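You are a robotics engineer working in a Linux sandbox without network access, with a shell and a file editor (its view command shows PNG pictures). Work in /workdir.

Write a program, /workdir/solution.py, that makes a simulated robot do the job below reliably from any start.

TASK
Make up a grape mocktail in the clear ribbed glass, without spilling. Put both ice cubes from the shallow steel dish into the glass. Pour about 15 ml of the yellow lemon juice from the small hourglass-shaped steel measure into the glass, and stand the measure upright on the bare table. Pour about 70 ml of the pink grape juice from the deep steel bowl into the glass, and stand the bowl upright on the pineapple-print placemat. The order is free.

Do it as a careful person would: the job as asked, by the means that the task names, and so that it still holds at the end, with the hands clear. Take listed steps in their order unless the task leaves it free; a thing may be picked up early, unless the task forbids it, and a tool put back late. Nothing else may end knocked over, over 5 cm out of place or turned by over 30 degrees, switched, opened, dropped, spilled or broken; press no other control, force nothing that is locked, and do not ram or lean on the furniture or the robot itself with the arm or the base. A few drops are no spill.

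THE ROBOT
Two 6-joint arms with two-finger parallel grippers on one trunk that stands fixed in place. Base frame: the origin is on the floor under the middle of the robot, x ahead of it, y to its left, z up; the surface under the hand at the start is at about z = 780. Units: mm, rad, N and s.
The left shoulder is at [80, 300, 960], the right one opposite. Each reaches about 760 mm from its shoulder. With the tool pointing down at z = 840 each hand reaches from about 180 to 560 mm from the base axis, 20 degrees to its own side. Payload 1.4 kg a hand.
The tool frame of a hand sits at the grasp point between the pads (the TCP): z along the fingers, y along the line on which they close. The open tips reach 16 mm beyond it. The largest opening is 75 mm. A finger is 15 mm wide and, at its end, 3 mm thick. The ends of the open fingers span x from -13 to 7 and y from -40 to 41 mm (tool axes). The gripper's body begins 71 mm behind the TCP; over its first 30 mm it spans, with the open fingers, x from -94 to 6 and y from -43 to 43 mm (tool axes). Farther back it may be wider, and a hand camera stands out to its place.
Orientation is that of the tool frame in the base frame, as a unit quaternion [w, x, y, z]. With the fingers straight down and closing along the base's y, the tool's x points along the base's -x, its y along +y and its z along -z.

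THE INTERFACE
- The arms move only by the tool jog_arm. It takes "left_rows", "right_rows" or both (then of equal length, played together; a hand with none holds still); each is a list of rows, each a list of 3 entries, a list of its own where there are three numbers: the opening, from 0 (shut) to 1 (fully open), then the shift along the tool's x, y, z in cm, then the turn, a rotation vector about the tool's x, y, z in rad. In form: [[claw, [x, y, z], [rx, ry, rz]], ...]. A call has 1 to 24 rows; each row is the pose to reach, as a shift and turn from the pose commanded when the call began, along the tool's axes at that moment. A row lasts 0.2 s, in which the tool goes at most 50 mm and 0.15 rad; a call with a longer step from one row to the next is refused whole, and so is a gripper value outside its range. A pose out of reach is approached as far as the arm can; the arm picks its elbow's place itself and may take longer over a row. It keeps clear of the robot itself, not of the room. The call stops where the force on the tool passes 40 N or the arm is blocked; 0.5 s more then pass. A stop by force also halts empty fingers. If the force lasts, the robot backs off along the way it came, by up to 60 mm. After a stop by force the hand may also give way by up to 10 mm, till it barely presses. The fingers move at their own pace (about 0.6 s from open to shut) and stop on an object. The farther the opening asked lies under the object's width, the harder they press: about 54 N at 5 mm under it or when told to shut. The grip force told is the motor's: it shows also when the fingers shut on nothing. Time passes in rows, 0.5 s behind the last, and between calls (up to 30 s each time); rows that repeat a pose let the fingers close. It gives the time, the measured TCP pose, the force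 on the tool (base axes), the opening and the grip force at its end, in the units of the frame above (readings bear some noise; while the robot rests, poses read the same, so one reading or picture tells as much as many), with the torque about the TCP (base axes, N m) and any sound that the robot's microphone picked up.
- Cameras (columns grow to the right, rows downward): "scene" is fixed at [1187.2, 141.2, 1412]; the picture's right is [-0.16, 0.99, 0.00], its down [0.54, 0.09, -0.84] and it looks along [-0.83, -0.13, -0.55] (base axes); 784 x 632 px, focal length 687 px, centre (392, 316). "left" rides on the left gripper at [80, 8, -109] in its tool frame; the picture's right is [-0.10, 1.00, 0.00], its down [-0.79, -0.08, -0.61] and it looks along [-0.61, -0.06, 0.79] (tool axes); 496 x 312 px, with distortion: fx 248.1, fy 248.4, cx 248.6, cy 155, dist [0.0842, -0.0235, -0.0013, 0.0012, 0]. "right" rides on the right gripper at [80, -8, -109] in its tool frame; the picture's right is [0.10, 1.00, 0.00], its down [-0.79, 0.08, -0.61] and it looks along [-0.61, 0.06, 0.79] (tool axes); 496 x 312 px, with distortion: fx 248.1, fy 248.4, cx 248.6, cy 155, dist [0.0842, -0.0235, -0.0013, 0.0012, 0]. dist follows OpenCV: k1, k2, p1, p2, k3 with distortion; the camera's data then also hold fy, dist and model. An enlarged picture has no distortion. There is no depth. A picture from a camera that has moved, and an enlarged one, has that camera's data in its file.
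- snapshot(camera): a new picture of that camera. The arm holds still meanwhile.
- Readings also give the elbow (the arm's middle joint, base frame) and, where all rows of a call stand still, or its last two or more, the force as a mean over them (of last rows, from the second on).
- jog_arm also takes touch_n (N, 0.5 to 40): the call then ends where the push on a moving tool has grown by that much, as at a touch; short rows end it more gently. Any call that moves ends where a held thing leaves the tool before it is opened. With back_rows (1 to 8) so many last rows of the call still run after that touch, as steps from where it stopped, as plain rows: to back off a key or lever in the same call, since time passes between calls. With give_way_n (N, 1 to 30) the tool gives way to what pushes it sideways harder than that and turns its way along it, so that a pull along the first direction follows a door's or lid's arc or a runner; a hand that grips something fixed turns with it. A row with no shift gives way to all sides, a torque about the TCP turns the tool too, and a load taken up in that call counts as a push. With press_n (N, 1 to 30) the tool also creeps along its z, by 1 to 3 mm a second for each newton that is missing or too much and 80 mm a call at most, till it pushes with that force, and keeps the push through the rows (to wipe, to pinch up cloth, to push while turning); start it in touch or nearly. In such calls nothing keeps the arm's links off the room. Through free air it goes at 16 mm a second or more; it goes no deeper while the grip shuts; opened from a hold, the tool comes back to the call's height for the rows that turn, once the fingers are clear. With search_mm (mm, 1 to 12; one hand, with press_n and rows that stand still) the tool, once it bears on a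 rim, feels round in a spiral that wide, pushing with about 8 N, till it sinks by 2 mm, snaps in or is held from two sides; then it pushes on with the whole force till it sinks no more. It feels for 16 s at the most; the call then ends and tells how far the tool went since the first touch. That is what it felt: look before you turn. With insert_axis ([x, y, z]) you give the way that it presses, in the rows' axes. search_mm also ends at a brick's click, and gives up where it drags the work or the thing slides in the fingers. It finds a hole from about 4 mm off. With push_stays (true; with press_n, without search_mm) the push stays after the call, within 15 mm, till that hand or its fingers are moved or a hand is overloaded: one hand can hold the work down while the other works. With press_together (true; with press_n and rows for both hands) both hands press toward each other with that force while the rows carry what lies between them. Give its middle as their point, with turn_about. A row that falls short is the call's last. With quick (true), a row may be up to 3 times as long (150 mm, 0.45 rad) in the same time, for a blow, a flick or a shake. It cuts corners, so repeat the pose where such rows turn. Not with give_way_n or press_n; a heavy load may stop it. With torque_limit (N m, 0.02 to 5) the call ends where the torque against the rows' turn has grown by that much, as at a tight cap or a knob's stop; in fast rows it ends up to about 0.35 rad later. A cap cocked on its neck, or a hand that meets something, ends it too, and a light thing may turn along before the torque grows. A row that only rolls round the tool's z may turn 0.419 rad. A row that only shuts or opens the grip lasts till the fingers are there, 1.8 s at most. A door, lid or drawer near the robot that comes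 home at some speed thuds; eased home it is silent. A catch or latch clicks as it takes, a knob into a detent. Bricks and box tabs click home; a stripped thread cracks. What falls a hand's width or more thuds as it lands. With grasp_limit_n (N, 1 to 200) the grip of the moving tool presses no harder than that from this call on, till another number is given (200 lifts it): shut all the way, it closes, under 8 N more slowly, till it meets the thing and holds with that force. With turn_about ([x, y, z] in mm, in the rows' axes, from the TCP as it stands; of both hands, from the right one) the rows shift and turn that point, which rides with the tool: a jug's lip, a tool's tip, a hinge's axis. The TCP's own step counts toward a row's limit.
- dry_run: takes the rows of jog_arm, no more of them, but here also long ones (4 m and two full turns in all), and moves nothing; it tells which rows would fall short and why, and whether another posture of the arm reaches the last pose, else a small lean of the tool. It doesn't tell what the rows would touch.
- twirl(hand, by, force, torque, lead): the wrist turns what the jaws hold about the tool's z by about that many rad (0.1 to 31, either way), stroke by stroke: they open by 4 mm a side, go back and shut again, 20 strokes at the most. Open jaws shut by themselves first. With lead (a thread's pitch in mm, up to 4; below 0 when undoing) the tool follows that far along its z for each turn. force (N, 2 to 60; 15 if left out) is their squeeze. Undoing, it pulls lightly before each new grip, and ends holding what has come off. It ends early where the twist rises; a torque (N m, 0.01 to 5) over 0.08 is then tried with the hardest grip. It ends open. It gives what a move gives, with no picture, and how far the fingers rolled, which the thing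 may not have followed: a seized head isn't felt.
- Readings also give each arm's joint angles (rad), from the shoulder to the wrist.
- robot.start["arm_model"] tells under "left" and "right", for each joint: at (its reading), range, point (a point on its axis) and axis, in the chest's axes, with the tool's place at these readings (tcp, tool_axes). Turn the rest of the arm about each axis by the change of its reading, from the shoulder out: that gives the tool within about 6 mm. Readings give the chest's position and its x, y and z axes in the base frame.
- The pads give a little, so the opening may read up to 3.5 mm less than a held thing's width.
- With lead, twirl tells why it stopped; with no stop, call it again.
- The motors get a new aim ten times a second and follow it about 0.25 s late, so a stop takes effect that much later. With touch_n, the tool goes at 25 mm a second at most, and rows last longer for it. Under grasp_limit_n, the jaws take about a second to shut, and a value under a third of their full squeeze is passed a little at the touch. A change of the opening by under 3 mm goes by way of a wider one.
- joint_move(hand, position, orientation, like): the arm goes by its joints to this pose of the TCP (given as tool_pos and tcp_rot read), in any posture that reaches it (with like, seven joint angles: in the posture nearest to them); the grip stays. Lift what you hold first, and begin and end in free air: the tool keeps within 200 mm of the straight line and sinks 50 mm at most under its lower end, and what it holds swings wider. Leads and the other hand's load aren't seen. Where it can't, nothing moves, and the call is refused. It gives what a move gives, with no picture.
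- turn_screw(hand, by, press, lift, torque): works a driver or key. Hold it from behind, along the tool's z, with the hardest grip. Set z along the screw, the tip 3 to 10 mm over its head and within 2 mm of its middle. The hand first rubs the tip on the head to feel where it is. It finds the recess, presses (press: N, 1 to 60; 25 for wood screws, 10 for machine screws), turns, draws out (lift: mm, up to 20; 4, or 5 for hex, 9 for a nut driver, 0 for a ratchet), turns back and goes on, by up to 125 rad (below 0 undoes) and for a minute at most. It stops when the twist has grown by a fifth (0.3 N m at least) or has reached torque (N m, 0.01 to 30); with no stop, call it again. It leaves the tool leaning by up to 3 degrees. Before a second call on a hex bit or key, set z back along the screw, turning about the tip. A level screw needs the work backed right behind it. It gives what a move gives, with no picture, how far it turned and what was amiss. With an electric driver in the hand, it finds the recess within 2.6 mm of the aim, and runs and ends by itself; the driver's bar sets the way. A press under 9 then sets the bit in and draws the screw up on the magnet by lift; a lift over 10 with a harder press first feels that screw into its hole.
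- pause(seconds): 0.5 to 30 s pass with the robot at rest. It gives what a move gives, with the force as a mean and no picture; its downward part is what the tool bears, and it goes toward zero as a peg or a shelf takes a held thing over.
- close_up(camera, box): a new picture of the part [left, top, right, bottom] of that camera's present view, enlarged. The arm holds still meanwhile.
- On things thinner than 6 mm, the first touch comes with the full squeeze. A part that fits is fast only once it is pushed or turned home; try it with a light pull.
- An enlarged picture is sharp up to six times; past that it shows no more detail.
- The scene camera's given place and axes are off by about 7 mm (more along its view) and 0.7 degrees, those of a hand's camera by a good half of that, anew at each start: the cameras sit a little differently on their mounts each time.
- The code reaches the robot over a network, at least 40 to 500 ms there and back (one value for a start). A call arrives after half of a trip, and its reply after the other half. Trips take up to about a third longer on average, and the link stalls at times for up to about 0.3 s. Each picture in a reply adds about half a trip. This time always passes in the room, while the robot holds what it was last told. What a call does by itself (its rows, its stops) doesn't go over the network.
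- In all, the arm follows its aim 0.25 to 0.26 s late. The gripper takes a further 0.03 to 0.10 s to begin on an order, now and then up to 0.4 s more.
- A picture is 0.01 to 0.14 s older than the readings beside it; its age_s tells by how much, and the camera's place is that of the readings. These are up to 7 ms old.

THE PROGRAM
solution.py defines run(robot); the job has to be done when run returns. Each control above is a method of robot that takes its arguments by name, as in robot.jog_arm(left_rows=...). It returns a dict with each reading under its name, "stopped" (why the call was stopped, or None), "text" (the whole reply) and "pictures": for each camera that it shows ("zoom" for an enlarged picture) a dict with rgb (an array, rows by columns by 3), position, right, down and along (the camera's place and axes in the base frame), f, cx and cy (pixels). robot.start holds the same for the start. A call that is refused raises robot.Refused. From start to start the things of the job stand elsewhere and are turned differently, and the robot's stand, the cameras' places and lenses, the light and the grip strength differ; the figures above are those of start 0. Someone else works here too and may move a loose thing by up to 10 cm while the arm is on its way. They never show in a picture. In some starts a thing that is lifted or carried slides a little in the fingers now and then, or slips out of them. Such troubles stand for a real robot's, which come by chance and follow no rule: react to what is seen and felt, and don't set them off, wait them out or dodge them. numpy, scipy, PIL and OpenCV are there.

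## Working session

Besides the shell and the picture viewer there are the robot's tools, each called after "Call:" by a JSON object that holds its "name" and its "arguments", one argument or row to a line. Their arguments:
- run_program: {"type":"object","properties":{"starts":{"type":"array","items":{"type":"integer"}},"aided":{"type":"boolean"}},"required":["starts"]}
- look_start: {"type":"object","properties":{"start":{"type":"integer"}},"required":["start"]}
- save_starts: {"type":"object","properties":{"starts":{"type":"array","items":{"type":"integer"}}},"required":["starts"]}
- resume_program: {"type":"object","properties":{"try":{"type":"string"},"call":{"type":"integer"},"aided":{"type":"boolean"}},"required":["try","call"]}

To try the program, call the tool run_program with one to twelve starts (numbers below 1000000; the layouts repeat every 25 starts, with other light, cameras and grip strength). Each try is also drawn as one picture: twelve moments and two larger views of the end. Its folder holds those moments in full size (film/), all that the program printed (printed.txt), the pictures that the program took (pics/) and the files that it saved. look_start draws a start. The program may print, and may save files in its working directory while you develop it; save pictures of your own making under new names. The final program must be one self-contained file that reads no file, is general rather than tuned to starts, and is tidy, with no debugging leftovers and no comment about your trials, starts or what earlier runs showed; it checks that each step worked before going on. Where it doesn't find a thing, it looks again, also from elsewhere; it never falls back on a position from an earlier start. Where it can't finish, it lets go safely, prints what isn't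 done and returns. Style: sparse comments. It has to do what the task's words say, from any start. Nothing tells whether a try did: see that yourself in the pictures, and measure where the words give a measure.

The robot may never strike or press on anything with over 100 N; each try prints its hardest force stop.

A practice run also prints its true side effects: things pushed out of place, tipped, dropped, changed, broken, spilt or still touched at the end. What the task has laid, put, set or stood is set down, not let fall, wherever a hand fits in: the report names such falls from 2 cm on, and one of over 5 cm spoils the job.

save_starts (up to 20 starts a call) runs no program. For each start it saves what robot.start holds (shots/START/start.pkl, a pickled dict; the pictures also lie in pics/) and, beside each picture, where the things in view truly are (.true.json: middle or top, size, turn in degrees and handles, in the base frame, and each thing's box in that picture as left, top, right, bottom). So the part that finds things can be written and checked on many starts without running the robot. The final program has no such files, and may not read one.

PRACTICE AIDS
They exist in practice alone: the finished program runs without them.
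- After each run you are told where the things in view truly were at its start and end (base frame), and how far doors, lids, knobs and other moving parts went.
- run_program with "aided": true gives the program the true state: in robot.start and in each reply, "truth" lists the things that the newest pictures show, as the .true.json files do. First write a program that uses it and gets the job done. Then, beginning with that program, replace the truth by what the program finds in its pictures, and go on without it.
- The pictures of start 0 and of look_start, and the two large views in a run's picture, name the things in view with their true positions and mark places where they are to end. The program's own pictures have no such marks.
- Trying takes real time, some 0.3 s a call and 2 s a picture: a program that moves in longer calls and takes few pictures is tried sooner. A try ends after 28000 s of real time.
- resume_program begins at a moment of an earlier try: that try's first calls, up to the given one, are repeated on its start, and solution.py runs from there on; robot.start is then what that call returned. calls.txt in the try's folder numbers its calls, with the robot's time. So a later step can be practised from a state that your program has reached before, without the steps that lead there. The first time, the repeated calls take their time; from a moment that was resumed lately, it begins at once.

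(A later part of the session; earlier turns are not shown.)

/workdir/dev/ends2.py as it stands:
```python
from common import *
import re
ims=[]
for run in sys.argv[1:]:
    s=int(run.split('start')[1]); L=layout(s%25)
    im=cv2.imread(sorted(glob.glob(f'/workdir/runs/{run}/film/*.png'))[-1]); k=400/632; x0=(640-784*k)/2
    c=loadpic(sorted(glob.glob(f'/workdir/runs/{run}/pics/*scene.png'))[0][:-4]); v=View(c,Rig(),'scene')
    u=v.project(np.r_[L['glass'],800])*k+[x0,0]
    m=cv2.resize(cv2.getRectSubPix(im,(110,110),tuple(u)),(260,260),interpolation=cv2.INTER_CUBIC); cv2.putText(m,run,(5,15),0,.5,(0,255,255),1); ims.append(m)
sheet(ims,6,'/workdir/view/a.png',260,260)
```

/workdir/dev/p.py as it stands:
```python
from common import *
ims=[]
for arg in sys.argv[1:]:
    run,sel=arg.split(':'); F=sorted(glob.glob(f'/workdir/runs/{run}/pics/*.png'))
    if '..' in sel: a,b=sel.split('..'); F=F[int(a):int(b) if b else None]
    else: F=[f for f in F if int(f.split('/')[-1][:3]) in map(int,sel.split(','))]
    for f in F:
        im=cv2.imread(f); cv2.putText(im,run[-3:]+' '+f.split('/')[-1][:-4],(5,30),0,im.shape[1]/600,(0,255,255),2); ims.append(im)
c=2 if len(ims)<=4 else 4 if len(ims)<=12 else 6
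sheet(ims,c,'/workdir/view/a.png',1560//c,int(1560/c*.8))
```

View /workdir/view/a.png

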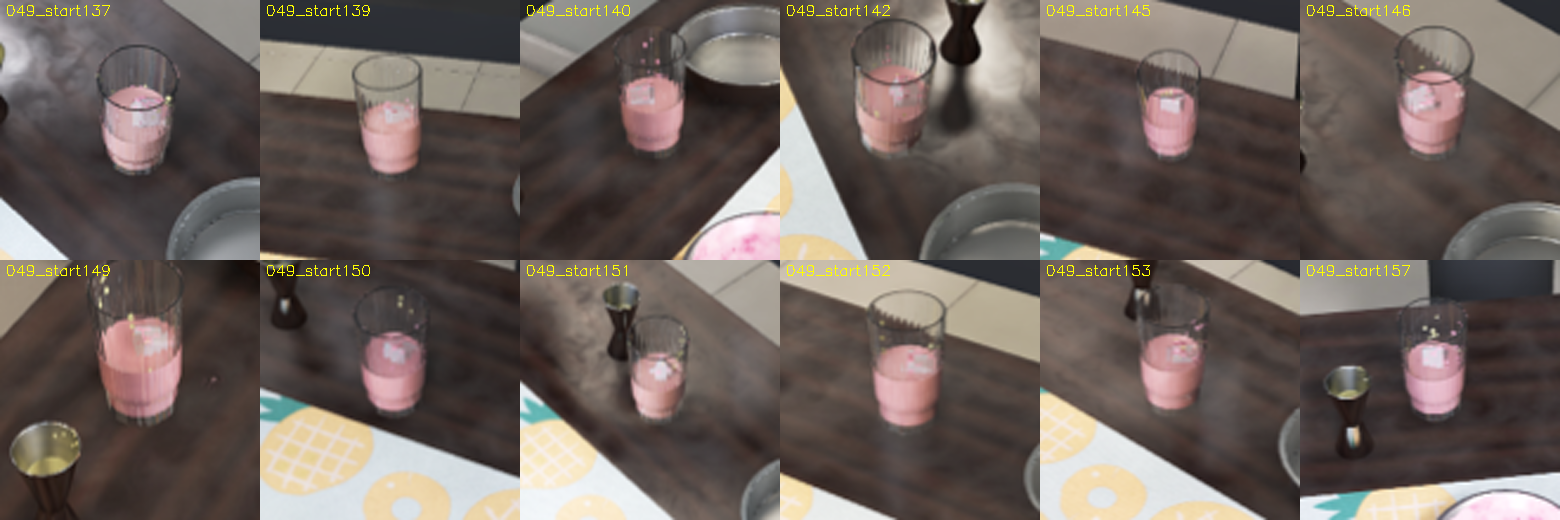

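```bash
cd /workdir/dev; python p.py 049_start151:134,176,177,178,187,201 049_start150:-4.. 049_start152:-4..-2; cat amounts2.py | head -70
```

```text
"""amounts from the pictures alone (no tape)"""
from common import *
PB=np.array([(0,68),(5,64),(10,59.5),(20,54.3),(30,50.8),(40,48.3),(50,46.3),(58,44),(61,39)],float).T; PM=np.array([(0,21),(52,8)],float).T
def vol(P,a,b): d=np.linspace(a,b,200); return np.pi*(np.interp(d,*P)**2).mean()*(b-a)/1e3
def prof(w,v,P,d): return np.array([Trace(w,partial(v.shore,x),P).support(.2) for x in d])
def top(d,s,a,b): m=(d>=a)&(d<=b); return d[m][s[m].argmax()],s[m].max()
def mount(s):
    M=shift([80,8*s,-109]); u,_,v=np.linalg.svd(np.array([[-.1*s,1,0],[-.79,-.08*s,-.61],[-.61,-.06*s,.79]]).T); M[:3,:3]=u@v; return M
ims=[]
for run in sys.argv[1:]:
    F=sorted(glob.glob(f'/workdir/runs/{run}/pics/*zoom.png')); sc=loadpic(sorted(glob.glob(f'/workdir/runs/{run}/pics/*scene.png'))[0][:-4])['position']; rig=Rig(); line=run
    P=[(f,json.load(open(f[:-4]+'.json'))) for f in F]; m=Measure(); d=np.arange(5,45,.25); L=[]
    for f,c in P:
        if c['position']==sc or c['along'][2]>-.95 or c['position'][2]>1130: continue
        w=View(loadpic(f[:-4]),rig,'scene'); best=(0,None)
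        for s in (1,-1):
            R=w.pose()@inverse(mount(s))@inverse(next(m.grips())[0])
            if w.sees(place(R,m.ring())).mean()<1 or np.ptp(w.project(place(R,m.ring()))[:,0])>220: continue
            poses=lambda x:R@shift(x*[5,5,5])
            Q=poses(climb([w],m.rim,poses,3,np.geomspace(2.5,.15,14),500)); best=max(best,(Trace(w,m.rim,Q).support(.3),Q),key=lambda b:b[0])
        if best[0]>.6:
            Q=best[1]; o=[]
            for x in np.arange(6,40,3.):
                poses=lambda y:Q@shift(y@[2*X,2*Y])
                S=poses(climb([w],partial(m.shore,x),poses,2,np.geomspace(.8,.2,4),100)); dd=d[abs(d-x)<=2]; o.append((*top(dd,prof(w,m,S,dd),0,99),S))
            x,c,S=max(o,key=lambda a:a[1]); L.append((f.split('/')[-1][:3],x,round(c,2)))
            im=bgr(w.rgb); draw(im,w,place(Q,m.ring(24))); draw(im,w,place(S,m.shore(x,UP*99)[0][::5]),(255,0,0)); last=crop(im,w.project(place(Q,m.ring())),260,.6)
    if L: line+=f' measure {[(a,float(b)) for a,b,c in L if c>.4]} = {vol(PM,8.3,L[-1][1]):.1f} ml'; cv2.putText(last,run,(5,15),0,.5,(0,255,255),1); ims.append(last)
    b=Bowl(); d=np.arange(40,61,.25); o=[]
    for f,c in P[-8:]:
        if c['position']!=sc: continue
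        w=View(loadpic(f[:-4]),rig,'scene'); mid=w.on_level(w.rays(w.size/2),b.top)
        spot=rim_spots([w],b,mid,140,lambda g:norm(g-mid)<60,1)
        if not spot: continue
        at,c=fit_standing(w,b,spot[0])
        if c>.55 and np.median((lambda i:i[...,0]/i[...,1])(w.flatten(level_grid(at,30,3))[0]))>1.08:
            s=prof(w,b,shift(at),d); ring=top(d,s,41,46)[0]; x,c=top(d,s,ring+7,ring+18); o.append(x-ring+44)
    line+=f' | bowl {np.median(o):.1f} = {vol(PB,46.8,np.median(o)):.1f} ml' if o else ' | bowl ?'
    print(line,flush=True)
sheet(ims,6,'/workdir/view/a.png',260,260)
```

View /workdir/view/a.png

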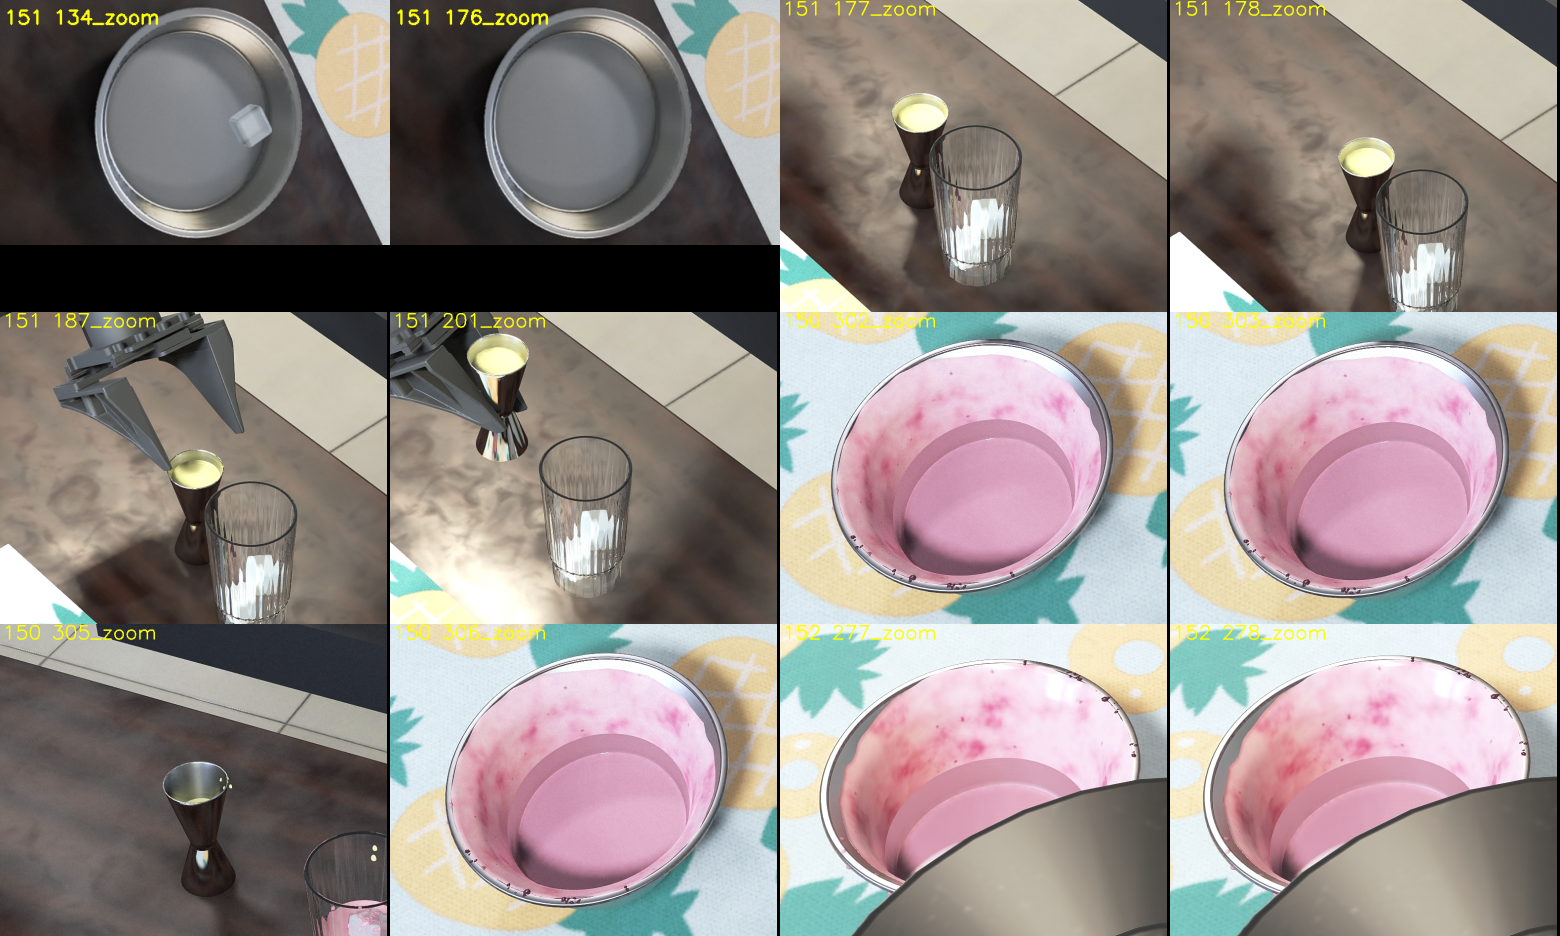

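Call:
{"name": "run_program", "arguments": {
  "starts": [154,180,181,158,159,160,161,163,241,168,169,172]
}}

```text
start 154: the program ran to its end; ended at 550 s after 319 calls; force stops 0; side effects: none; picture: runs/050_start154/film.png
truly, at the start (base frame, mm): ice cube middle [389.0, 247.0, 792.0], turned -104.0 degrees; ribbed glass middle [428.0, 83.0, 838.0], turned -66.0 degrees; ice cube middle [458.0, 195.0, 792.0], turned -3.0 degrees; spirit measure middle [303.0, -164.0, 824.0], turned -66.0 degrees; dark wooden table top [720.0, 50.0, 780.0], turned -90.0 degrees; steel bowl middle [635.0, 159.0, 812.0], turned -39.0 degrees; pineapple print placemat middle [698.0, 50.0, 781.0], its own corners [[518.0, 310.0, 781.0], [518.0, -210.0, 781.0], [878.0, -210.0, 781.0], [878.0, 310.0, 781.0]], 100% lying open; ice dish middle [420.0, 220.0, 798.0], turned -90.0 degrees; black grape middle [574.0, 390.0, 791.0], turned -83.0 degrees; black grape middle [565.0, 414.0, 790.0], turned -174.0 degrees; black grape middle [560.0, 441.0, 791.0], turned 67.0 degrees; black grape middle [606.0, 386.0, 791.0], turned 39.0 degrees; black grape middle [578.0, 457.0, 790.0], turned 144.0 degrees; black grape middle [607.0, 419.0, 791.0], turned 119.0 degrees; grape dish middle [610.0, 425.0, 798.0], turned -90.0 degrees; black grape middle [605.0, 445.0, 790.0], turned -19.0 degrees
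truly, at the end (base frame, mm): ribbed glass middle [428.0, 83.0, 838.0], turned -66.0 degrees; spirit measure middle [365.0, -136.0, 824.0], turned -62.0 degrees; dark wooden table top [720.0, 50.0, 780.0], turned -90.0 degrees; steel bowl middle [635.0, 157.0, 812.0], turned -35.0 degrees; pineapple print placemat middle [698.0, 50.0, 781.0], its own corners [[518.0, 310.0, 781.0], [518.0, -210.0, 781.0], [878.0, -210.0, 781.0], [878.0, 310.0, 781.0]], 100% lying open; lemon half middle [575.0, -495.0, 813.0], turned -90.0 degrees; black grape middle [560.0, 441.0, 791.0], turned 67.0 degrees; black grape middle [565.0, 414.0, 790.0], turned -174.0 degrees; black grape middle [578.0, 457.0, 790.0], turned 144.0 degrees; black grape middle [574.0, 390.0, 791.0], turned -83.0 degrees; lemon half middle [610.0, -565.0, 811.0], turned 10.0 degrees; black grape middle [600.0, 472.0, 790.0], turned 12.0 degrees; mint sprig middle [564.0, -656.0, 799.0], turned -105.0 degrees; sugar spoon middle [608.0, 538.0, 784.0], turned 2.0 degrees; black grape middle [605.0, 445.0, 790.0], turned -19.0 degrees; ice dish middle [420.0, 220.0, 798.0], turned -90.0 degrees

start 180: the program ran to its end; ended at 446 s after 276 calls; force stops 0; side effects: none; picture: runs/050_start180/film.png
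truly, at the start (base frame, mm): ice cube middle [389.0, 347.0, 792.0], turned -104.0 degrees; ribbed glass middle [358.0, 170.0, 838.0], turned -152.0 degrees; ice cube middle [458.0, 295.0, 792.0], turned -3.0 degrees; spirit measure middle [308.0, -100.0, 824.0], turned 17.0 degrees; dark wooden table top [720.0, 150.0, 780.0], turned -90.0 degrees; steel bowl middle [736.0, 15.0, 812.0], turned -77.0 degrees; pineapple print placemat middle [698.0, 150.0, 781.0], its own corners [[518.0, 410.0, 781.0], [518.0, -110.0, 781.0], [878.0, -110.0, 781.0], [878.0, 410.0, 781.0]], 100% lying open; ice dish middle [420.0, 320.0, 798.0], turned -90.0 degrees; lemon half middle [575.0, -395.0, 813.0], turned -90.0 degrees; black grape middle [565.0, 514.0, 790.0], turned -174.0 degrees; black grape middle [560.0, 541.0, 791.0], turned 67.0 degrees; wooden board middle [630.0, -480.0, 788.0], turned -90.0 degrees; black grape middle [607.0, 519.0, 791.0], turned 119.0 degrees; mint sprig middle [564.0, -556.0, 799.0], turned -105.0 degrees; grape dish middle [610.0, 525.0, 798.0], turned -90.0 degrees; black grape middle [636.0, 503.0, 790.0], turned -62.0 degrees
truly, at the end (base frame, mm): ribbed glass middle [358.0, 170.0, 838.0], turned -152.0 degrees; ice cube middle [350.0, 172.0, 836.0], turned -102.0 degrees; spirit measure middle [352.0, -86.0, 824.0], turned 30.0 degrees; dark wooden table top [720.0, 150.0, 780.0], turned -90.0 degrees; steel bowl middle [721.0, 14.0, 812.0], turned -81.0 degrees; pineapple print placemat middle [698.0, 150.0, 781.0], its own corners [[518.0, 410.0, 781.0], [518.0, -110.0, 781.0], [878.0, -110.0, 781.0], [878.0, 410.0, 781.0]], 100% lying open; ice dish middle [420.0, 320.0, 798.0], turned -90.0 degrees; black grape middle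 [560.0, 541.0, 791.0], turned 67.0 degrees; black grape middle [565.0, 514.0, 790.0], turned -174.0 degrees; black grape middle [578.0, 557.0, 790.0], turned 144.0 degrees; black grape middle [607.0, 519.0, 791.0], turned 119.0 degrees; grape dish middle [610.0, 525.0, 798.0], turned -90.0 degrees; black grape middle [605.0, 545.0, 790.0], turned -19.0 degrees; black grape middle [600.0, 572.0, 790.0], turned 12.0 degrees; black grape middle [630.0, 531.0, 791.0], turned -44.0 degrees; black grape middle [636.0, 503.0, 790.0], turned -62.0 degrees
truly, parts that move: blender speed dial turns from 0 (shut) to 120 (open) degrees: 0 at the start, 0 to 0 on the way, 0 at the end

start 181: the program ran to its end; ended at 405 s after 250 calls; force stops 0; side effects: none; picture: runs/050_start181/film.png
truly, at the start (base frame, mm): ice cube middle [339.0, 397.0, 792.0], turned -104.0 degrees; ribbed glass middle [315.0, 188.0, 838.0], turned -45.0 degrees; ice cube middle [408.0, 345.0, 792.0], turned -3.0 degrees; spirit measure middle [239.0, -37.0, 824.0], turned 71.0 degrees; dark wooden table top [670.0, 200.0, 780.0], turned -90.0 degrees; steel bowl middle [684.0, 158.0, 812.0], turned 129.0 degrees; pineapple print placemat middle [648.0, 200.0, 781.0], its own corners [[468.0, 460.0, 781.0], [468.0, -60.0, 781.0], [828.0, -60.0, 781.0], [828.0, 460.0, 781.0]], 100% lying open; ice dish middle [370.0, 370.0, 798.0], turned -90.0 degrees; lemon half middle [525.0, -345.0, 813.0], turned -90.0 degrees; lemon half middle [560.0, -415.0, 811.0], turned 10.0 degrees; lemon half middle [615.0, -350.0, 814.0], turned -40.0 degrees; wooden board middle [580.0, -430.0, 788.0], turned -90.0 degrees; mint sprig middle [514.0, -506.0, 799.0], turned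 -105.0 degrees; mint sprig middle [580.0, -511.0, 799.0], turned -80.0 degrees; black grape middle [556.0, 536.0, 791.0], turned 39.0 degrees; black grape middle [594.0, 531.0, 791.0], turned -145.0 degrees
truly, at the end (base frame, mm): ribbed glass middle [315.0, 188.0, 838.0], turned -45.0 degrees; ice cube middle [316.0, 195.0, 836.0], turned -97.0 degrees; spirit measure middle [299.0, -37.0, 824.0], turned 75.0 degrees; dark wooden table top [670.0, 200.0, 780.0], turned -90.0 degrees; steel bowl middle [687.0, 158.0, 812.0], turned 128.0 degrees; pineapple print placemat middle [648.0, 200.0, 781.0], its own corners [[468.0, 460.0, 781.0], [468.0, -60.0, 781.0], [828.0, -60.0, 781.0], [828.0, 460.0, 781.0]], 100% lying open; mint sprig middle [514.0, -506.0, 799.0], turned -105.0 degrees; lemon half middle [525.0, -345.0, 813.0], turned -90.0 degrees; lemon half middle [560.0, -415.0, 811.0], turned 10.0 degrees; mint sprig middle [580.0, -511.0, 799.0], turned -80.0 degrees; ice dish middle [370.0, 370.0, 798.0], turned -90.0 degrees; wooden board middle [580.0, -430.0, 788.0], turned -90.0 degrees; lemon half middle [615.0, -350.0, 814.0], turned -40.0 degrees; mint sprig middle [645.0, -491.0, 799.0], turned -55.0 degrees; black grape middle [556.0, 536.0, 791.0], turned 39.0 degrees; grape dish middle [560.0, 575.0, 798.0], turned -90.0 degrees

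start 158: the program ran to its end; ended at 404 s after 263 calls; force stops 0; side effects: none; picture: runs/050_start158/film.png
truly, at the start (base frame, mm): ice cube middle [339.0, 147.0, 792.0], turned -104.0 degrees; ribbed glass middle [396.0, -190.0, 838.0], turned -52.0 degrees; ice cube middle [408.0, 95.0, 792.0], turned -3.0 degrees; spirit measure middle [414.0, -367.0, 824.0], turned -162.0 degrees; dark wooden table top [670.0, -50.0, 780.0], turned -90.0 degrees; steel bowl middle [650.0, 79.0, 812.0], turned 97.0 degrees; pineapple print placemat middle [648.0, -50.0, 781.0], its own corners [[468.0, 210.0, 781.0], [468.0, -310.0, 781.0], [828.0, -310.0, 781.0], [828.0, 210.0, 781.0]], 100% lying open; black grape middle [515.0, 314.0, 790.0], turned -174.0 degrees; black grape middle [510.0, 341.0, 791.0], turned 67.0 degrees; black grape middle [524.0, 290.0, 791.0], turned -83.0 degrees; black grape middle [528.0, 357.0, 790.0], turned 144.0 degrees; black grape middle [556.0, 286.0, 791.0], turned 39.0 degrees; black grape middle [557.0, 319.0, 791.0], turned 119.0 degrees; grape dish middle [560.0, 325.0, 798.0], turned -90.0 degrees; black grape middle [555.0, 345.0, 790.0], turned -19.0 degrees; black grape middle [550.0, 372.0, 790.0], turned 12.0 degrees
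truly, at the end (base frame, mm): ice cube middle [403.0, -190.0, 821.0], turned -89.0 degrees; ribbed glass middle [396.0, -190.0, 838.0], turned -52.0 degrees; ice cube middle [388.0, -192.0, 837.0], turned 10.0 degrees; spirit measure middle [401.0, -367.0, 824.0], turned -160.0 degrees; dark wooden table top [670.0, -50.0, 780.0], turned -90.0 degrees; steel bowl middle [653.0, 78.0, 812.0], turned 89.0 degrees; pineapple print placemat middle [648.0, -50.0, 781.0], its own corners [[468.0, 210.0, 781.0], [468.0, -310.0, 781.0], [828.0, -310.0, 781.0], [828.0, 210.0, 781.0]], 100% lying open; lemon half middle [525.0, -595.0, 813.0], turned -90.0 degrees; black grape middle [510.0, 341.0, 791.0], turned 67.0 degrees; black grape middle [515.0, 314.0, 790.0], turned -174.0 degrees; black grape middle [524.0, 290.0, 791.0], turned -83.0 degrees; grape dish middle [560.0, 325.0, 798.0], turned -90.0 degrees; black grape middle [557.0, 319.0, 791.0], turned 119.0 degrees; lemon half middle [560.0, -665.0, 811.0], turned 10.0 degrees; black grape middle [556.0, 286.0, 791.0], turned 39.0 degrees; lemon half middle [615.0, -600.0, 814.0], turned -40.0 degrees
truly, parts that move: kitchen scale tare button slides from 0 (shut) to 2 (open) mm: -0 at the start, -0 to -0 on the way, -0 at the end

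start 159: the program ran to its end; ended at 451 s after 255 calls; force stops 0; side effects: none; picture: runs/050_start159/film.png
truly, at the start (base frame, mm): ice cube middle [389.0, 147.0, 792.0], turned -104.0 degrees; ribbed glass middle [388.0, -141.0, 838.0], turned -57.0 degrees; ice cube middle [458.0, 95.0, 792.0], turned -3.0 degrees; spirit measure middle [516.0, -348.0, 824.0], turned 2.0 degrees; dark wooden table top [720.0, -50.0, 780.0], turned -90.0 degrees; steel bowl middle [647.0, 38.0, 812.0], turned 38.0 degrees; pineapple print placemat middle [698.0, -50.0, 781.0], its own corners [[518.0, 210.0, 781.0], [518.0, -310.0, 781.0], [878.0, -310.0, 781.0], [878.0, 210.0, 781.0]], 100% lying open; black grape middle [560.0, 341.0, 791.0], turned 67.0 degrees; black grape middle [565.0, 314.0, 790.0], turned -174.0 degrees; black grape middle [574.0, 290.0, 791.0], turned -83.0 degrees; ice dish middle [420.0, 120.0, 798.0], turned -90.0 degrees; black grape middle [578.0, 357.0, 790.0], turned 144.0 degrees; black grape middle [606.0, 286.0, 791.0], turned 39.0 degrees; black grape middle [607.0, 319.0, 791.0], turned 119.0 degrees; black grape middle [605.0, 345.0, 790.0], turned -19.0 degrees; grape dish middle [610.0, 325.0, 798.0], turned -90.0 degrees
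truly, at the end (base frame, mm): ice cube middle [387.0, -147.0, 819.0], turned -103.0 degrees; ribbed glass middle [388.0, -141.0, 838.0], turned -57.0 degrees; ice cube middle [390.0, -133.0, 836.0], turned 163.0 degrees; spirit measure middle [455.0, -363.0, 824.0], turned -4.0 degrees; dark wooden table top [720.0, -50.0, 780.0], turned -90.0 degrees; steel bowl middle [649.0, 38.0, 812.0], turned 34.0 degrees; pineapple print placemat middle [698.0, -50.0, 781.0], its own corners [[518.0, 210.0, 781.0], [518.0, -310.0, 781.0], [878.0, -310.0, 781.0], [878.0, 210.0, 781.0]], 100% lying open; lemon half middle [575.0, -595.0, 813.0], turned -90.0 degrees; black grape middle [560.0, 341.0, 791.0], turned 67.0 degrees; sugar spoon middle [608.0, 438.0, 784.0], turned 2.0 degrees; black grape middle [578.0, 357.0, 790.0], turned 144.0 degrees; black grape middle [565.0, 314.0, 790.0], turned -174.0 degrees; black grape middle [600.0, 372.0, 790.0], turned 12.0 degrees; black grape middle [605.0, 345.0, 790.0], turned -19.0 degrees; kitchen scale middle [630.0, 570.0, 789.0], turned -90.0 degrees; black grape middle [574.0, 290.0, 791.0], turned -83.0 degrees
truly, parts that move: kitchen scale tare button slides from 0 (shut) to 2 (open) mm: -0 at the start, -0 to -0 on the way, -0 at the end

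start 160: the program ran to its end; ended at 496 s after 266 calls; force stops 0; side effects: none; picture: runs/050_start160/film.png
truly, at the start (base frame, mm): ice cube middle [389.0, 147.0, 792.0], turned -104.0 degrees; ribbed glass middle [374.0, -122.0, 838.0], turned -9.0 degrees; ice cube middle [458.0, 95.0, 792.0], turned -3.0 degrees; spirit measure middle [379.0, -274.0, 824.0], turned -12.0 degrees; dark wooden table top [720.0, -50.0, 780.0], turned -90.0 degrees; steel bowl middle [728.0, -177.0, 812.0], turned 170.0 degrees; pineapple print placemat middle [698.0, -50.0, 781.0], its own corners [[518.0, 210.0, 781.0], [518.0, -310.0, 781.0], [878.0, -310.0, 781.0], [878.0, 210.0, 781.0]], 100% lying open; black grape middle [560.0, 341.0, 791.0], turned 67.0 degrees; black grape middle [565.0, 314.0, 790.0], turned -174.0 degrees; black grape middle [574.0, 290.0, 791.0], turned -83.0 degrees; ice dish middle [420.0, 120.0, 798.0], turned -90.0 degrees; black grape middle [578.0, 357.0, 790.0], turned 144.0 degrees; black grape middle [606.0, 286.0, 791.0], turned 39.0 degrees; black grape middle [607.0, 319.0, 791.0], turned 119.0 degrees; black grape middle [605.0, 345.0, 790.0], turned -19.0 degrees; grape dish middle [610.0, 325.0, 798.0], turned -90.0 degrees
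truly, at the end (base frame, mm): ice cube middle [377.0, -116.0, 818.0], turned -121.0 degrees; ribbed glass middle [374.0, -122.0, 838.0], turned -9.0 degrees; ice cube middle [370.0, -130.0, 836.0], turned 66.0 degrees; spirit measure middle [377.0, -272.0, 824.0], turned -7.0 degrees; dark wooden table top [720.0, -50.0, 780.0], turned -90.0 degrees; steel bowl middle [727.0, -173.0, 812.0], turned 178.0 degrees; pineapple print placemat middle [698.0, -50.0, 781.0], its own corners [[518.0, 210.0, 781.0], [518.0, -310.0, 781.0], [878.0, -310.0, 781.0], [878.0, 210.0, 781.0]], 100% lying open; lemon half middle [575.0, -595.0, 813.0], turned -90.0 degrees; lemon half middle [610.0, -665.0, 811.0], turned 10.0 degrees; grape dish middle [610.0, 325.0, 798.0], turned -90.0 degrees; lemon half middle [665.0, -600.0, 814.0], turned -40.0 degrees; mint sprig middle [564.0, -756.0, 799.0], turned -105.0 degrees; wooden board middle [630.0, -680.0, 788.0], turned -90.0 degrees; ice dish middle [420.0, 120.0, 798.0], turned -90.0 degrees
truly, parts that move: kitchen scale tare button slides from 0 (shut) to 2 (open) mm: -0 at the start, -0 to -0 on the way, -0 at the end; blender speed dial turns from 0 (shut) to 120 (open) degrees: 0 at the start, 0 to 0 on the way, 0 at the end

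start 161: the program ran to its end; ended at 816 s after 427 calls; force stops 0; side effects: none; picture: runs/050_start161/film.png
truly, at the start (base frame, mm): ice cube middle [339.0, 197.0, 792.0], turned -104.0 degrees; ribbed glass middle [401.0, -112.0, 838.0], turned -57.0 degrees; ice cube middle [408.0, 145.0, 792.0], turned -3.0 degrees; spirit measure middle [419.0, -298.0, 824.0], turned 6.0 degrees; dark wooden table top [670.0, 0.0, 780.0], turned -90.0 degrees; steel bowl middle [765.0, 78.0, 812.0], turned -87.0 degrees; pineapple print placemat middle [648.0, 0.0, 781.0], its own corners [[468.0, 260.0, 781.0], [468.0, -260.0, 781.0], [828.0, -260.0, 781.0], [828.0, 260.0, 781.0]], 100% lying open; ice dish middle [370.0, 170.0, 798.0], turned -90.0 degrees; black grape middle [524.0, 340.0, 791.0], turned -83.0 degrees; black grape middle [515.0, 364.0, 790.0], turned -174.0 degrees; black grape middle [556.0, 336.0, 791.0], turned 39.0 degrees; black grape middle [557.0, 369.0, 791.0], turned 119.0 degrees; grape dish middle [560.0, 375.0, 798.0], turned -90.0 degrees; black grape middle [555.0, 395.0, 790.0], turned -19.0 degrees; black grape middle [550.0, 422.0, 790.0], turned 12.0 degrees; black grape middle [586.0, 353.0, 790.0], turned -62.0 degrees
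truly, at the end (base frame, mm): ribbed glass middle [401.0, -112.0, 838.0], turned -57.0 degrees; ice cube middle [400.0, -104.0, 836.0], turned -84.0 degrees; spirit measure middle [386.0, -295.0, 824.0], turned 10.0 degrees; dark wooden table top [670.0, 0.0, 780.0], turned -90.0 degrees; steel bowl middle [724.0, 91.0, 812.0], turned -60.0 degrees; pineapple print placemat middle [648.0, 0.0, 781.0], its own corners [[468.0, 260.0, 781.0], [468.0, -260.0, 781.0], [828.0, -260.0, 781.0], [828.0, 260.0, 781.0]], 100% lying open; kitchen scale tare button middle [494.0, 565.0, 799.0], slid to -0.0 (shut 0.0, open 2.0); black grape middle [510.0, 391.0, 791.0], turned 67.0 degrees; lemon half middle [525.0, -545.0, 813.0], turned -90.0 degrees; black grape middle [528.0, 407.0, 790.0], turned 144.0 degrees; sugar spoon middle [558.0, 488.0, 784.0], turned 2.0 degrees; black grape middle [515.0, 364.0, 790.0], turned -174.0 degrees; black grape middle [550.0, 422.0, 790.0], turned 12.0 degrees; black grape middle [524.0, 340.0, 791.0], turned -83.0 degrees; black grape middle [555.0, 395.0, 790.0], turned -19.0 degrees; grape dish middle [560.0, 375.0, 798.0], turned -90.0 degrees
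truly, parts that move: kitchen scale tare button slides from 0 (shut) to 2 (open) mm: -0 at the start, -0 to -0 on the way, -0 at the end; blender speed dial turns from 0 (shut) to 120 (open) degrees: 0 at the start, 0 to 0 on the way, 0 at the end; blender paddle turns from 0 (shut) to 180 (open) degrees: -0 at the start, -0 to -0 on the way, -0 at the end; blender drive turns from 0 (shut) to 180 (open) degrees: 0 at the start, 0 to 0 on the way, 0 at the end
The bowl has slipped out of the fingers; juice may have been spilt.

start 163: the program ran to its end; ended at 386 s after 278 calls; force stops 0; side effects: none; picture: runs/050_start163/film.png
truly, at the start (base frame, mm): ice cube middle [661.0, 253.0, 792.0], turned -149.0 degrees; ribbed glass middle [514.0, 117.0, 838.0], turned 79.0 degrees; ice cube middle [674.0, 168.0, 792.0], turned -48.0 degrees; spirit measure middle [443.0, -35.0, 824.0], turned 109.0 degrees; dark wooden table top [757.0, -120.0, 780.0], turned -135.0 degrees; steel bowl middle [631.0, -123.0, 812.0], turned 56.0 degrees; pineapple print placemat middle [741.0, -105.0, 781.0], its own corners [[798.0, 206.0, 781.0], [430.0, -161.0, 781.0], [684.0, -416.0, 781.0], [1052.0, -48.0, 781.0]], 100% lying open; lemon half middle [269.0, -403.0, 813.0], turned -135.0 degrees; lemon half middle [329.0, -470.0, 814.0], turned -85.0 degrees; lemon half middle [244.0, -477.0, 811.0], turned -35.0 degrees; right table drawer middle [351.0, -153.0, 679.0], slid to 0.0 (shut 0.0, open 320.0); wooden board middle [247.0, -502.0, 788.0], turned -135.0 degrees; wooden muddler middle [583.0, -481.0, 796.0], turned -131.0 degrees; ice dish middle [665.0, 212.0, 798.0], turned -135.0 degrees; left table drawer middle [790.0, 285.0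, 679.0], slid to 0.0 (shut 0.0, open 320.0)
truly, at the end (base frame, mm): ribbed glass middle [514.0, 117.0, 838.0], turned 79.0 degrees; spirit measure middle [443.0, -37.0, 824.0], turned 103.0 degrees; dark wooden table top [757.0, -120.0, 780.0], turned -135.0 degrees; steel bowl middle [633.0, -124.0, 812.0], turned 63.0 degrees; pineapple print placemat middle [741.0, -105.0, 781.0], its own corners [[798.0, 206.0, 781.0], [430.0, -161.0, 781.0], [684.0, -416.0, 781.0], [1052.0, -48.0, 781.0]], 100% lying open; lemon half middle [329.0, -470.0, 814.0], turned -85.0 degrees; lid middle [311.0, -693.0, 990.0], turned -135.0 degrees; lemon half middle [244.0, -477.0, 811.0], turned -35.0 degrees; lemon half middle [269.0, -403.0, 813.0], turned -135.0 degrees; wooden board middle [247.0, -502.0, 788.0], turned -135.0 degrees; soda water bottle middle [311.0, -693.0, 886.0], turned -135.0 degrees; lemon reamer middle [435.0, -605.0, 817.0], turned -135.0 degrees; lid middle [403.0, -799.0, 1008.0], turned -135.0 degrees; wooden muddler middle [583.0, -481.0, 796.0], turned -131.0 degrees; lemonade bottle middle [403.0, -799.0, 896.0], turned -135.0 degrees
truly, parts that move: right table drawer slides from 0 (shut) to 320 (open) mm: 0 at the start, 0 to 0 on the way, 0 at the end; left table drawer slides from 0 (shut) to 320 (open) mm: 0 at the start, 0 to 0 on the way, 0 at the end

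start 241: the program ran to its end; ended at 473 s after 255 calls; force stops 0; side effects: none; picture: runs/050_start241/film.png
truly, at the start (base frame, mm): ice cube middle [379.0, -101.0, 792.0], turned -149.0 degrees; ribbed glass middle [206.0, -234.0, 838.0], turned -88.0 degrees; ice cube middle [391.0, -186.0, 792.0], turned -48.0 degrees; spirit measure middle [16.0, -500.0, 824.0], turned 58.0 degrees; dark wooden table top [474.0, -474.0, 780.0], turned -135.0 degrees; steel bowl middle [595.0, -421.0, 812.0], turned 52.0 degrees; pineapple print placemat middle [458.0, -458.0, 781.0], its own corners [[515.0, -147.0, 781.0], [147.0, -515.0, 781.0], [402.0, -769.0, 781.0], [769.0, -402.0, 781.0]], 100% lying open; ice dish middle [382.0, -141.0, 798.0], turned -135.0 degrees; black grape middle [611.0, -130.0, 791.0], turned -128.0 degrees; black grape middle [631.0, -156.0, 791.0], turned -6.0 degrees; black grape middle [622.0, -106.0, 790.0], turned 141.0 degrees; black grape middle [664.0, -165.0, 790.0], turned -107.0 degrees; black grape middle [655.0, -133.0, 791.0], turned 74.0 degrees; left table drawer middle [507.0, -68.0, 679.0], slid to 0.0 (shut 0.0, open 320.0); grape dish middle [661.0, -131.0, 798.0], turned -135.0 degrees; black grape middle [690.0, -169.0, 790.0], turned 5.0 degrees
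truly, at the end (base frame, mm): ribbed glass middle [206.0, -234.0, 838.0], turned -88.0 degrees; ice cube middle [197.0, -234.0, 837.0], turned -5.0 degrees; spirit measure middle [30.0, -547.0, 824.0], turned 44.0 degrees; dark wooden table top [474.0, -474.0, 780.0], turned -135.0 degrees; steel bowl middle [596.0, -421.0, 812.0], turned 60.0 degrees; pineapple print placemat middle [458.0, -458.0, 781.0], its own corners [[515.0, -147.0, 781.0], [147.0, -515.0, 781.0], [402.0, -769.0, 781.0], [769.0, -402.0, 781.0]], 100% lying open; ice dish middle [382.0, -141.0, 798.0], turned -135.0 degrees; black grape middle [611.0, -130.0, 791.0], turned -128.0 degrees; black grape middle [631.0, -156.0, 791.0], turned -6.0 degrees; black grape middle [654.0, -185.0, 791.0], turned 170.0 degrees; black grape middle [622.0, -106.0, 790.0], turned 141.0 degrees; black grape middle [664.0, -165.0, 790.0], turned -107.0 degrees; black grape middle [655.0, -133.0, 791.0], turned 74.0 degrees; grape dish middle [661.0, -131.0, 798.0], turned -135.0 degrees; black grape middle [690.0, -169.0, 790.0], turned 5.0 degrees; black grape middle [637.0, -85.0, 791.0], turned 22.0 degrees
truly, parts that move: left table drawer slides from 0 (shut) to 320 (open) mm: 0 at the start, 0 to 0 on the way, 0 at the end; blender speed dial turns from 0 (shut) to 120 (open) degrees: 0 at the start, 0 to 0 on the way, 0 at the end; blender paddle turns from 0 (shut) to 180 (open) degrees: -0 at the start, -0 to -0 on the way, -0 at the end; kitchen scale tare button slides from 0 (shut) to 2 (open) mm: -0 at the start, -0 to -0 on the way, -0 at the end

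start 168: the program ran to its end; ended at 572 s after 288 calls; force stops 0; side effects: none; picture: runs/050_start168/film.png
truly, at the start (base frame, mm): ice cube middle [439.0, 197.0, 792.0], turned -104.0 degrees; ribbed glass middle [473.0, 36.0, 838.0], turned 8.0 degrees; ice cube middle [508.0, 145.0, 792.0], turned -3.0 degrees; spirit measure middle [373.0, -180.0, 824.0], turned -89.0 degrees; dark wooden table top [770.0, 0.0, 780.0], turned -90.0 degrees; steel bowl middle [753.0, -28.0, 812.0], turned 20.0 degrees; pineapple print placemat middle [748.0, 0.0, 781.0], its own corners [[568.0, 260.0, 781.0], [568.0, -260.0, 781.0], [928.0, -260.0, 781.0], [928.0, 260.0, 781.0]], 100% lying open; ice dish middle [470.0, 170.0, 798.0], turned -90.0 degrees; black grape middle [615.0, 364.0, 790.0], turned -174.0 degrees; black grape middle [624.0, 340.0, 791.0], turned -83.0 degrees; black grape middle [610.0, 391.0, 791.0], turned 67.0 degrees; black grape middle [628.0, 407.0, 790.0], turned 144.0 degrees; black grape middle [656.0, 336.0, 791.0], turned 39.0 degrees; black grape middle [657.0, 369.0, 791.0], turned 119.0 degrees; grape dish middle [660.0, 375.0, 798.0], turned -90.0 degrees; black grape middle [655.0, 395.0, 790.0], turned -19.0 degrees
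truly, at the end (base frame, mm): ice cube middle [475.0, 42.0, 819.0], turned -110.0 degrees; ribbed glass middle [473.0, 36.0, 838.0], turned 8.0 degrees; ice cube middle [469.0, 28.0, 836.0], turned -22.0 degrees; spirit measure middle [399.0, -180.0, 824.0], turned -83.0 degrees; dark wooden table top [770.0, 0.0, 780.0], turned -90.0 degrees; steel bowl middle [739.0, -28.0, 812.0], turned 28.0 degrees; pineapple print placemat middle [748.0, 0.0, 781.0], its own corners [[568.0, 260.0, 781.0], [568.0, -260.0, 781.0], [928.0, -260.0, 781.0], [928.0, 260.0, 781.0]], 100% lying open; kitchen scale tare button middle [594.0, 565.0, 799.0], slid to -0.0 (shut 0.0, open 2.0); lemon half middle [625.0, -545.0, 813.0], turned -90.0 degrees; black grape middle [610.0, 391.0, 791.0], turned 67.0 degrees; black grape middle [628.0, 407.0, 790.0], turned 144.0 degrees; black grape middle [615.0, 364.0, 790.0], turned -174.0 degrees; sugar spoon middle [658.0, 488.0, 784.0], turned 2.0 degrees; black grape middle [650.0, 422.0, 790.0], turned 12.0 degrees; black grape middle [624.0, 340.0, 791.0], turned -83.0 degrees; lemon half middle [660.0, -615.0, 811.0], turned 10.0 degrees
truly, parts that move: kitchen scale tare button slides from 0 (shut) to 2 (open) mm: -0 at the start, -0 to -0 on the way, -0 at the end

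start 169: the program ran to its end; ended at 522 s after 267 calls; force stops 0; side effects: none; picture: runs/050_start169/film.png
truly, at the start (base frame, mm): ice cube middle [389.0, 47.0, 792.0], turned -104.0 degrees; ribbed glass middle [355.0, -119.0, 838.0], turned 154.0 degrees; ice cube middle [458.0, -5.0, 792.0], turned -3.0 degrees; spirit measure middle [424.0, -267.0, 824.0], turned -65.0 degrees; dark wooden table top [720.0, -150.0, 780.0], turned -90.0 degrees; steel bowl middle [745.0, -102.0, 812.0], turned 16.0 degrees; pineapple print placemat middle [698.0, -150.0, 781.0], its own corners [[518.0, 110.0, 781.0], [518.0, -410.0, 781.0], [878.0, -410.0, 781.0], [878.0, 110.0, 781.0]], 100% lying open; black grape middle [560.0, 241.0, 791.0], turned 67.0 degrees; black grape middle [578.0, 257.0, 790.0], turned 144.0 degrees; black grape middle [565.0, 214.0, 790.0], turned -174.0 degrees; sugar spoon middle [608.0, 338.0, 784.0], turned 2.0 degrees; black grape middle [600.0, 272.0, 790.0], turned 12.0 degrees; black grape middle [574.0, 190.0, 791.0], turned -83.0 degrees; black grape middle [605.0, 245.0, 790.0], turned -19.0 degrees; grape dish middle [610.0, 225.0, 798.0], turned -90.0 degrees; black grape middle [607.0, 219.0, 791.0], turned 119.0 degrees
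truly, at the end (base frame, mm): ice cube middle [350.0, -115.0, 817.0], turned -131.0 degrees; ribbed glass middle [355.0, -119.0, 838.0], turned 154.0 degrees; ice cube middle [358.0, -127.0, 835.0], turned -51.0 degrees; spirit measure middle [423.0, -267.0, 824.0], turned -59.0 degrees; dark wooden table top [720.0, -150.0, 780.0], turned -90.0 degrees; steel bowl middle [730.0, -103.0, 812.0], turned 9.0 degrees; pineapple print placemat middle [698.0, -150.0, 781.0], its own corners [[518.0, 110.0, 781.0], [518.0, -410.0, 781.0], [878.0, -410.0, 781.0], [878.0, 110.0, 781.0]], 100% lying open; lemon half middle [575.0, -695.0, 813.0], turned -90.0 degrees; black grape middle [560.0, 241.0, 791.0], turned 67.0 degrees; black grape middle [565.0, 214.0, 790.0], turned -174.0 degrees; lemon half middle [665.0, -700.0, 814.0], turned -40.0 degrees; grape dish middle [610.0, 225.0, 798.0], turned -90.0 degrees
truly, parts that move: blender speed dial turns from 0 (shut) to 120 (open) degrees: 0 at the start, 0 to 0 on the way, 0 at the end; left table drawer slides from 0 (shut) to 320 (open) mm: 0 at the start, 0 to 0 on the way, 0 at the end

start 172: the program ran to its end; ended at 401 s after 247 calls; force stops 0; side effects: none; picture: runs/050_start172/film.png
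truly, at the start (base frame, mm): ice cube middle [389.0, 347.0, 792.0], turned -104.0 degrees; ribbed glass middle [381.0, 140.0, 838.0], turned 156.0 degrees; ice cube middle [458.0, 295.0, 792.0], turned -3.0 degrees; spirit measure middle [347.0, -129.0, 824.0], turned -126.0 degrees; dark wooden table top [720.0, 150.0, 780.0], turned -90.0 degrees; steel bowl middle [782.0, 163.0, 812.0], turned -154.0 degrees; pineapple print placemat middle [698.0, 150.0, 781.0], its own corners [[518.0, 410.0, 781.0], [518.0, -110.0, 781.0], [878.0, -110.0, 781.0], [878.0, 410.0, 781.0]], 100% lying open; ice dish middle [420.0, 320.0, 798.0], turned -90.0 degrees; lemon half middle [575.0, -395.0, 813.0], turned -90.0 degrees; black grape middle [574.0, 490.0, 791.0], turned -83.0 degrees; black grape middle [565.0, 514.0, 790.0], turned -174.0 degrees; black grape middle [606.0, 486.0, 791.0], turned 39.0 degrees; lemon half middle [665.0, -400.0, 814.0], turned -40.0 degrees; black grape middle [560.0, 541.0, 791.0], turned 67.0 degrees; wooden board middle [630.0, -480.0, 788.0], turned -90.0 degrees; mint sprig middle [564.0, -556.0, 799.0], turned -105.0 degrees
truly, at the end (base frame, mm): ribbed glass middle [381.0, 140.0, 838.0], turned 156.0 degrees; spirit measure middle [345.0, -130.0, 824.0], turned -129.0 degrees; dark wooden table top [720.0, 150.0, 780.0], turned -90.0 degrees; steel bowl middle [767.0, 163.0, 812.0], turned -168.0 degrees; pineapple print placemat middle [698.0, 150.0, 781.0], its own corners [[518.0, 410.0, 781.0], [518.0, -110.0, 781.0], [878.0, -110.0, 781.0], [878.0, 410.0, 781.0]], 100% lying open; ice dish middle [420.0, 320.0, 798.0], turned -90.0 degrees; black grape middle [560.0, 541.0, 791.0], turned 67.0 degrees; mint sprig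 middle [564.0, -556.0, 799.0], turned -105.0 degrees; black grape middle [565.0, 514.0, 790.0], turned -174.0 degrees; black grape middle [574.0, 490.0, 791.0], turned -83.0 degrees; lemon half middle [575.0, -395.0, 813.0], turned -90.0 degrees; black grape middle [578.0, 557.0, 790.0], turned 144.0 degrees; lemon half middle [610.0, -465.0, 811.0], turned 10.0 degrees; black grape middle [606.0, 486.0, 791.0], turned 39.0 degrees; black grape middle [607.0, 519.0, 791.0], turned 119.0 degrees; grape dish middle [610.0, 525.0, 798.0], turned -90.0 degrees
truly, parts that move: blender speed dial turns from 0 (shut) to 120 (open) degrees: 0 at the start, 0 to 0 on the way, 0 at the end
```

```bash
cd /workdir/dev; R=$(ls ../runs | grep ^050_); for r in $R; do echo "$r: $(cat ../runs/$r/printed.txt | head -5)"; done; python amounts2.py $R; python glass2.py $R; python cubes2.py $R; cp ../view/a.png ../view/c.png; python ends2.py $R
```

```text
050_start154: 
050_start158: 
050_start159: 
050_start160: 
050_start161: The bowl has slipped out of the fingers; juice may have been spilt.
050_start163: 
050_start168: 
050_start169: 
050_start172: 
050_start180: 
050_start181: 
050_start241: 
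050_start154 measure [('193', 8.75), ('209', 8.75), ('309', 8.25), ('323', 8.75), ('327', 6.25), ('341', 27.5), ('348', 27.75)] = 16.7 ml | bowl 57.8 = 71.6 ml
050_start158 measure [('190', 8.5), ('201', 8.25), ('206', 12.25), ('223', 27.75)] = 16.7 ml | bowl 58.5 = 76.1 ml
050_start159 measure [('183', 8.75), ('197', 9.0), ('217', 26.5)] = 16.0 ml | bowl 58.8 = 77.5 ml
050_start160 measure [('201', 8.25), ('214', 8.5), ('235', 26.5)] = 16.0 ml | bowl 57.8 = 71.6 ml
050_start161 measure [('262', 8.5), ('273', 8.5), ('276', 5.75), ('291', 26.25)] = 15.8 ml | bowl 58.8 = 77.5 ml
050_start163 measure [('190', 8.75), ('204', 9.0), ('208', 9.25), ('229', 27.0)] = 16.3 ml | bowl 58.0 = 73.1 ml
050_start168 measure [('216', 8.75), ('231', 8.5), ('254', 26.75)] = 16.1 ml | bowl 58.5 = 76.1 ml
050_start169 measure [('194', 8.0), ('207', 8.75), ('229', 24.5)] = 14.6 ml | bowl 58.0 = 73.1 ml
050_start172 measure [('180', 8.75), ('192', 8.75), ('197', 6.0), ('213', 24.5)] = 14.6 ml | bowl 58.0 = 73.1 ml
050_start180 measure [('202', 8.75), ('214', 8.5), ('219', 6.0), ('235', 26.0)] = 15.6 ml | bowl 58.2 = 74.6 ml
050_start181 measure [('182', 8.75), ('194', 9.0), ('197', 12.0), ('211', 27.5)] = 16.6 ml | bowl 58.5 = 76.1 ml
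050_start241 measure [('190', 8.5), ('203', 8.75)] = 14.6 ml | bowl 59.8 = 83.0 ml
050_start154 tan 0.96 height 50.2 
050_start158 tan 0.71 height 51.6 
050_start159 tan 1.30 height 53.2 
050_start160 tan 0.71 height 51.5 
050_start161 tan 2.28 height 41.5 
050_start163 tan 0.99 height 52.5 
050_start168 tan 1.03 height 52.9 
050_start169 tan 0.79 height 49.1 
050_start172 tan 1.14 height 53.6 
050_start180 tan 0.83 height 51.2 
050_start181 tan 1.00 height 46.5 
050_start241 tan 0.91 height 48.4 
```

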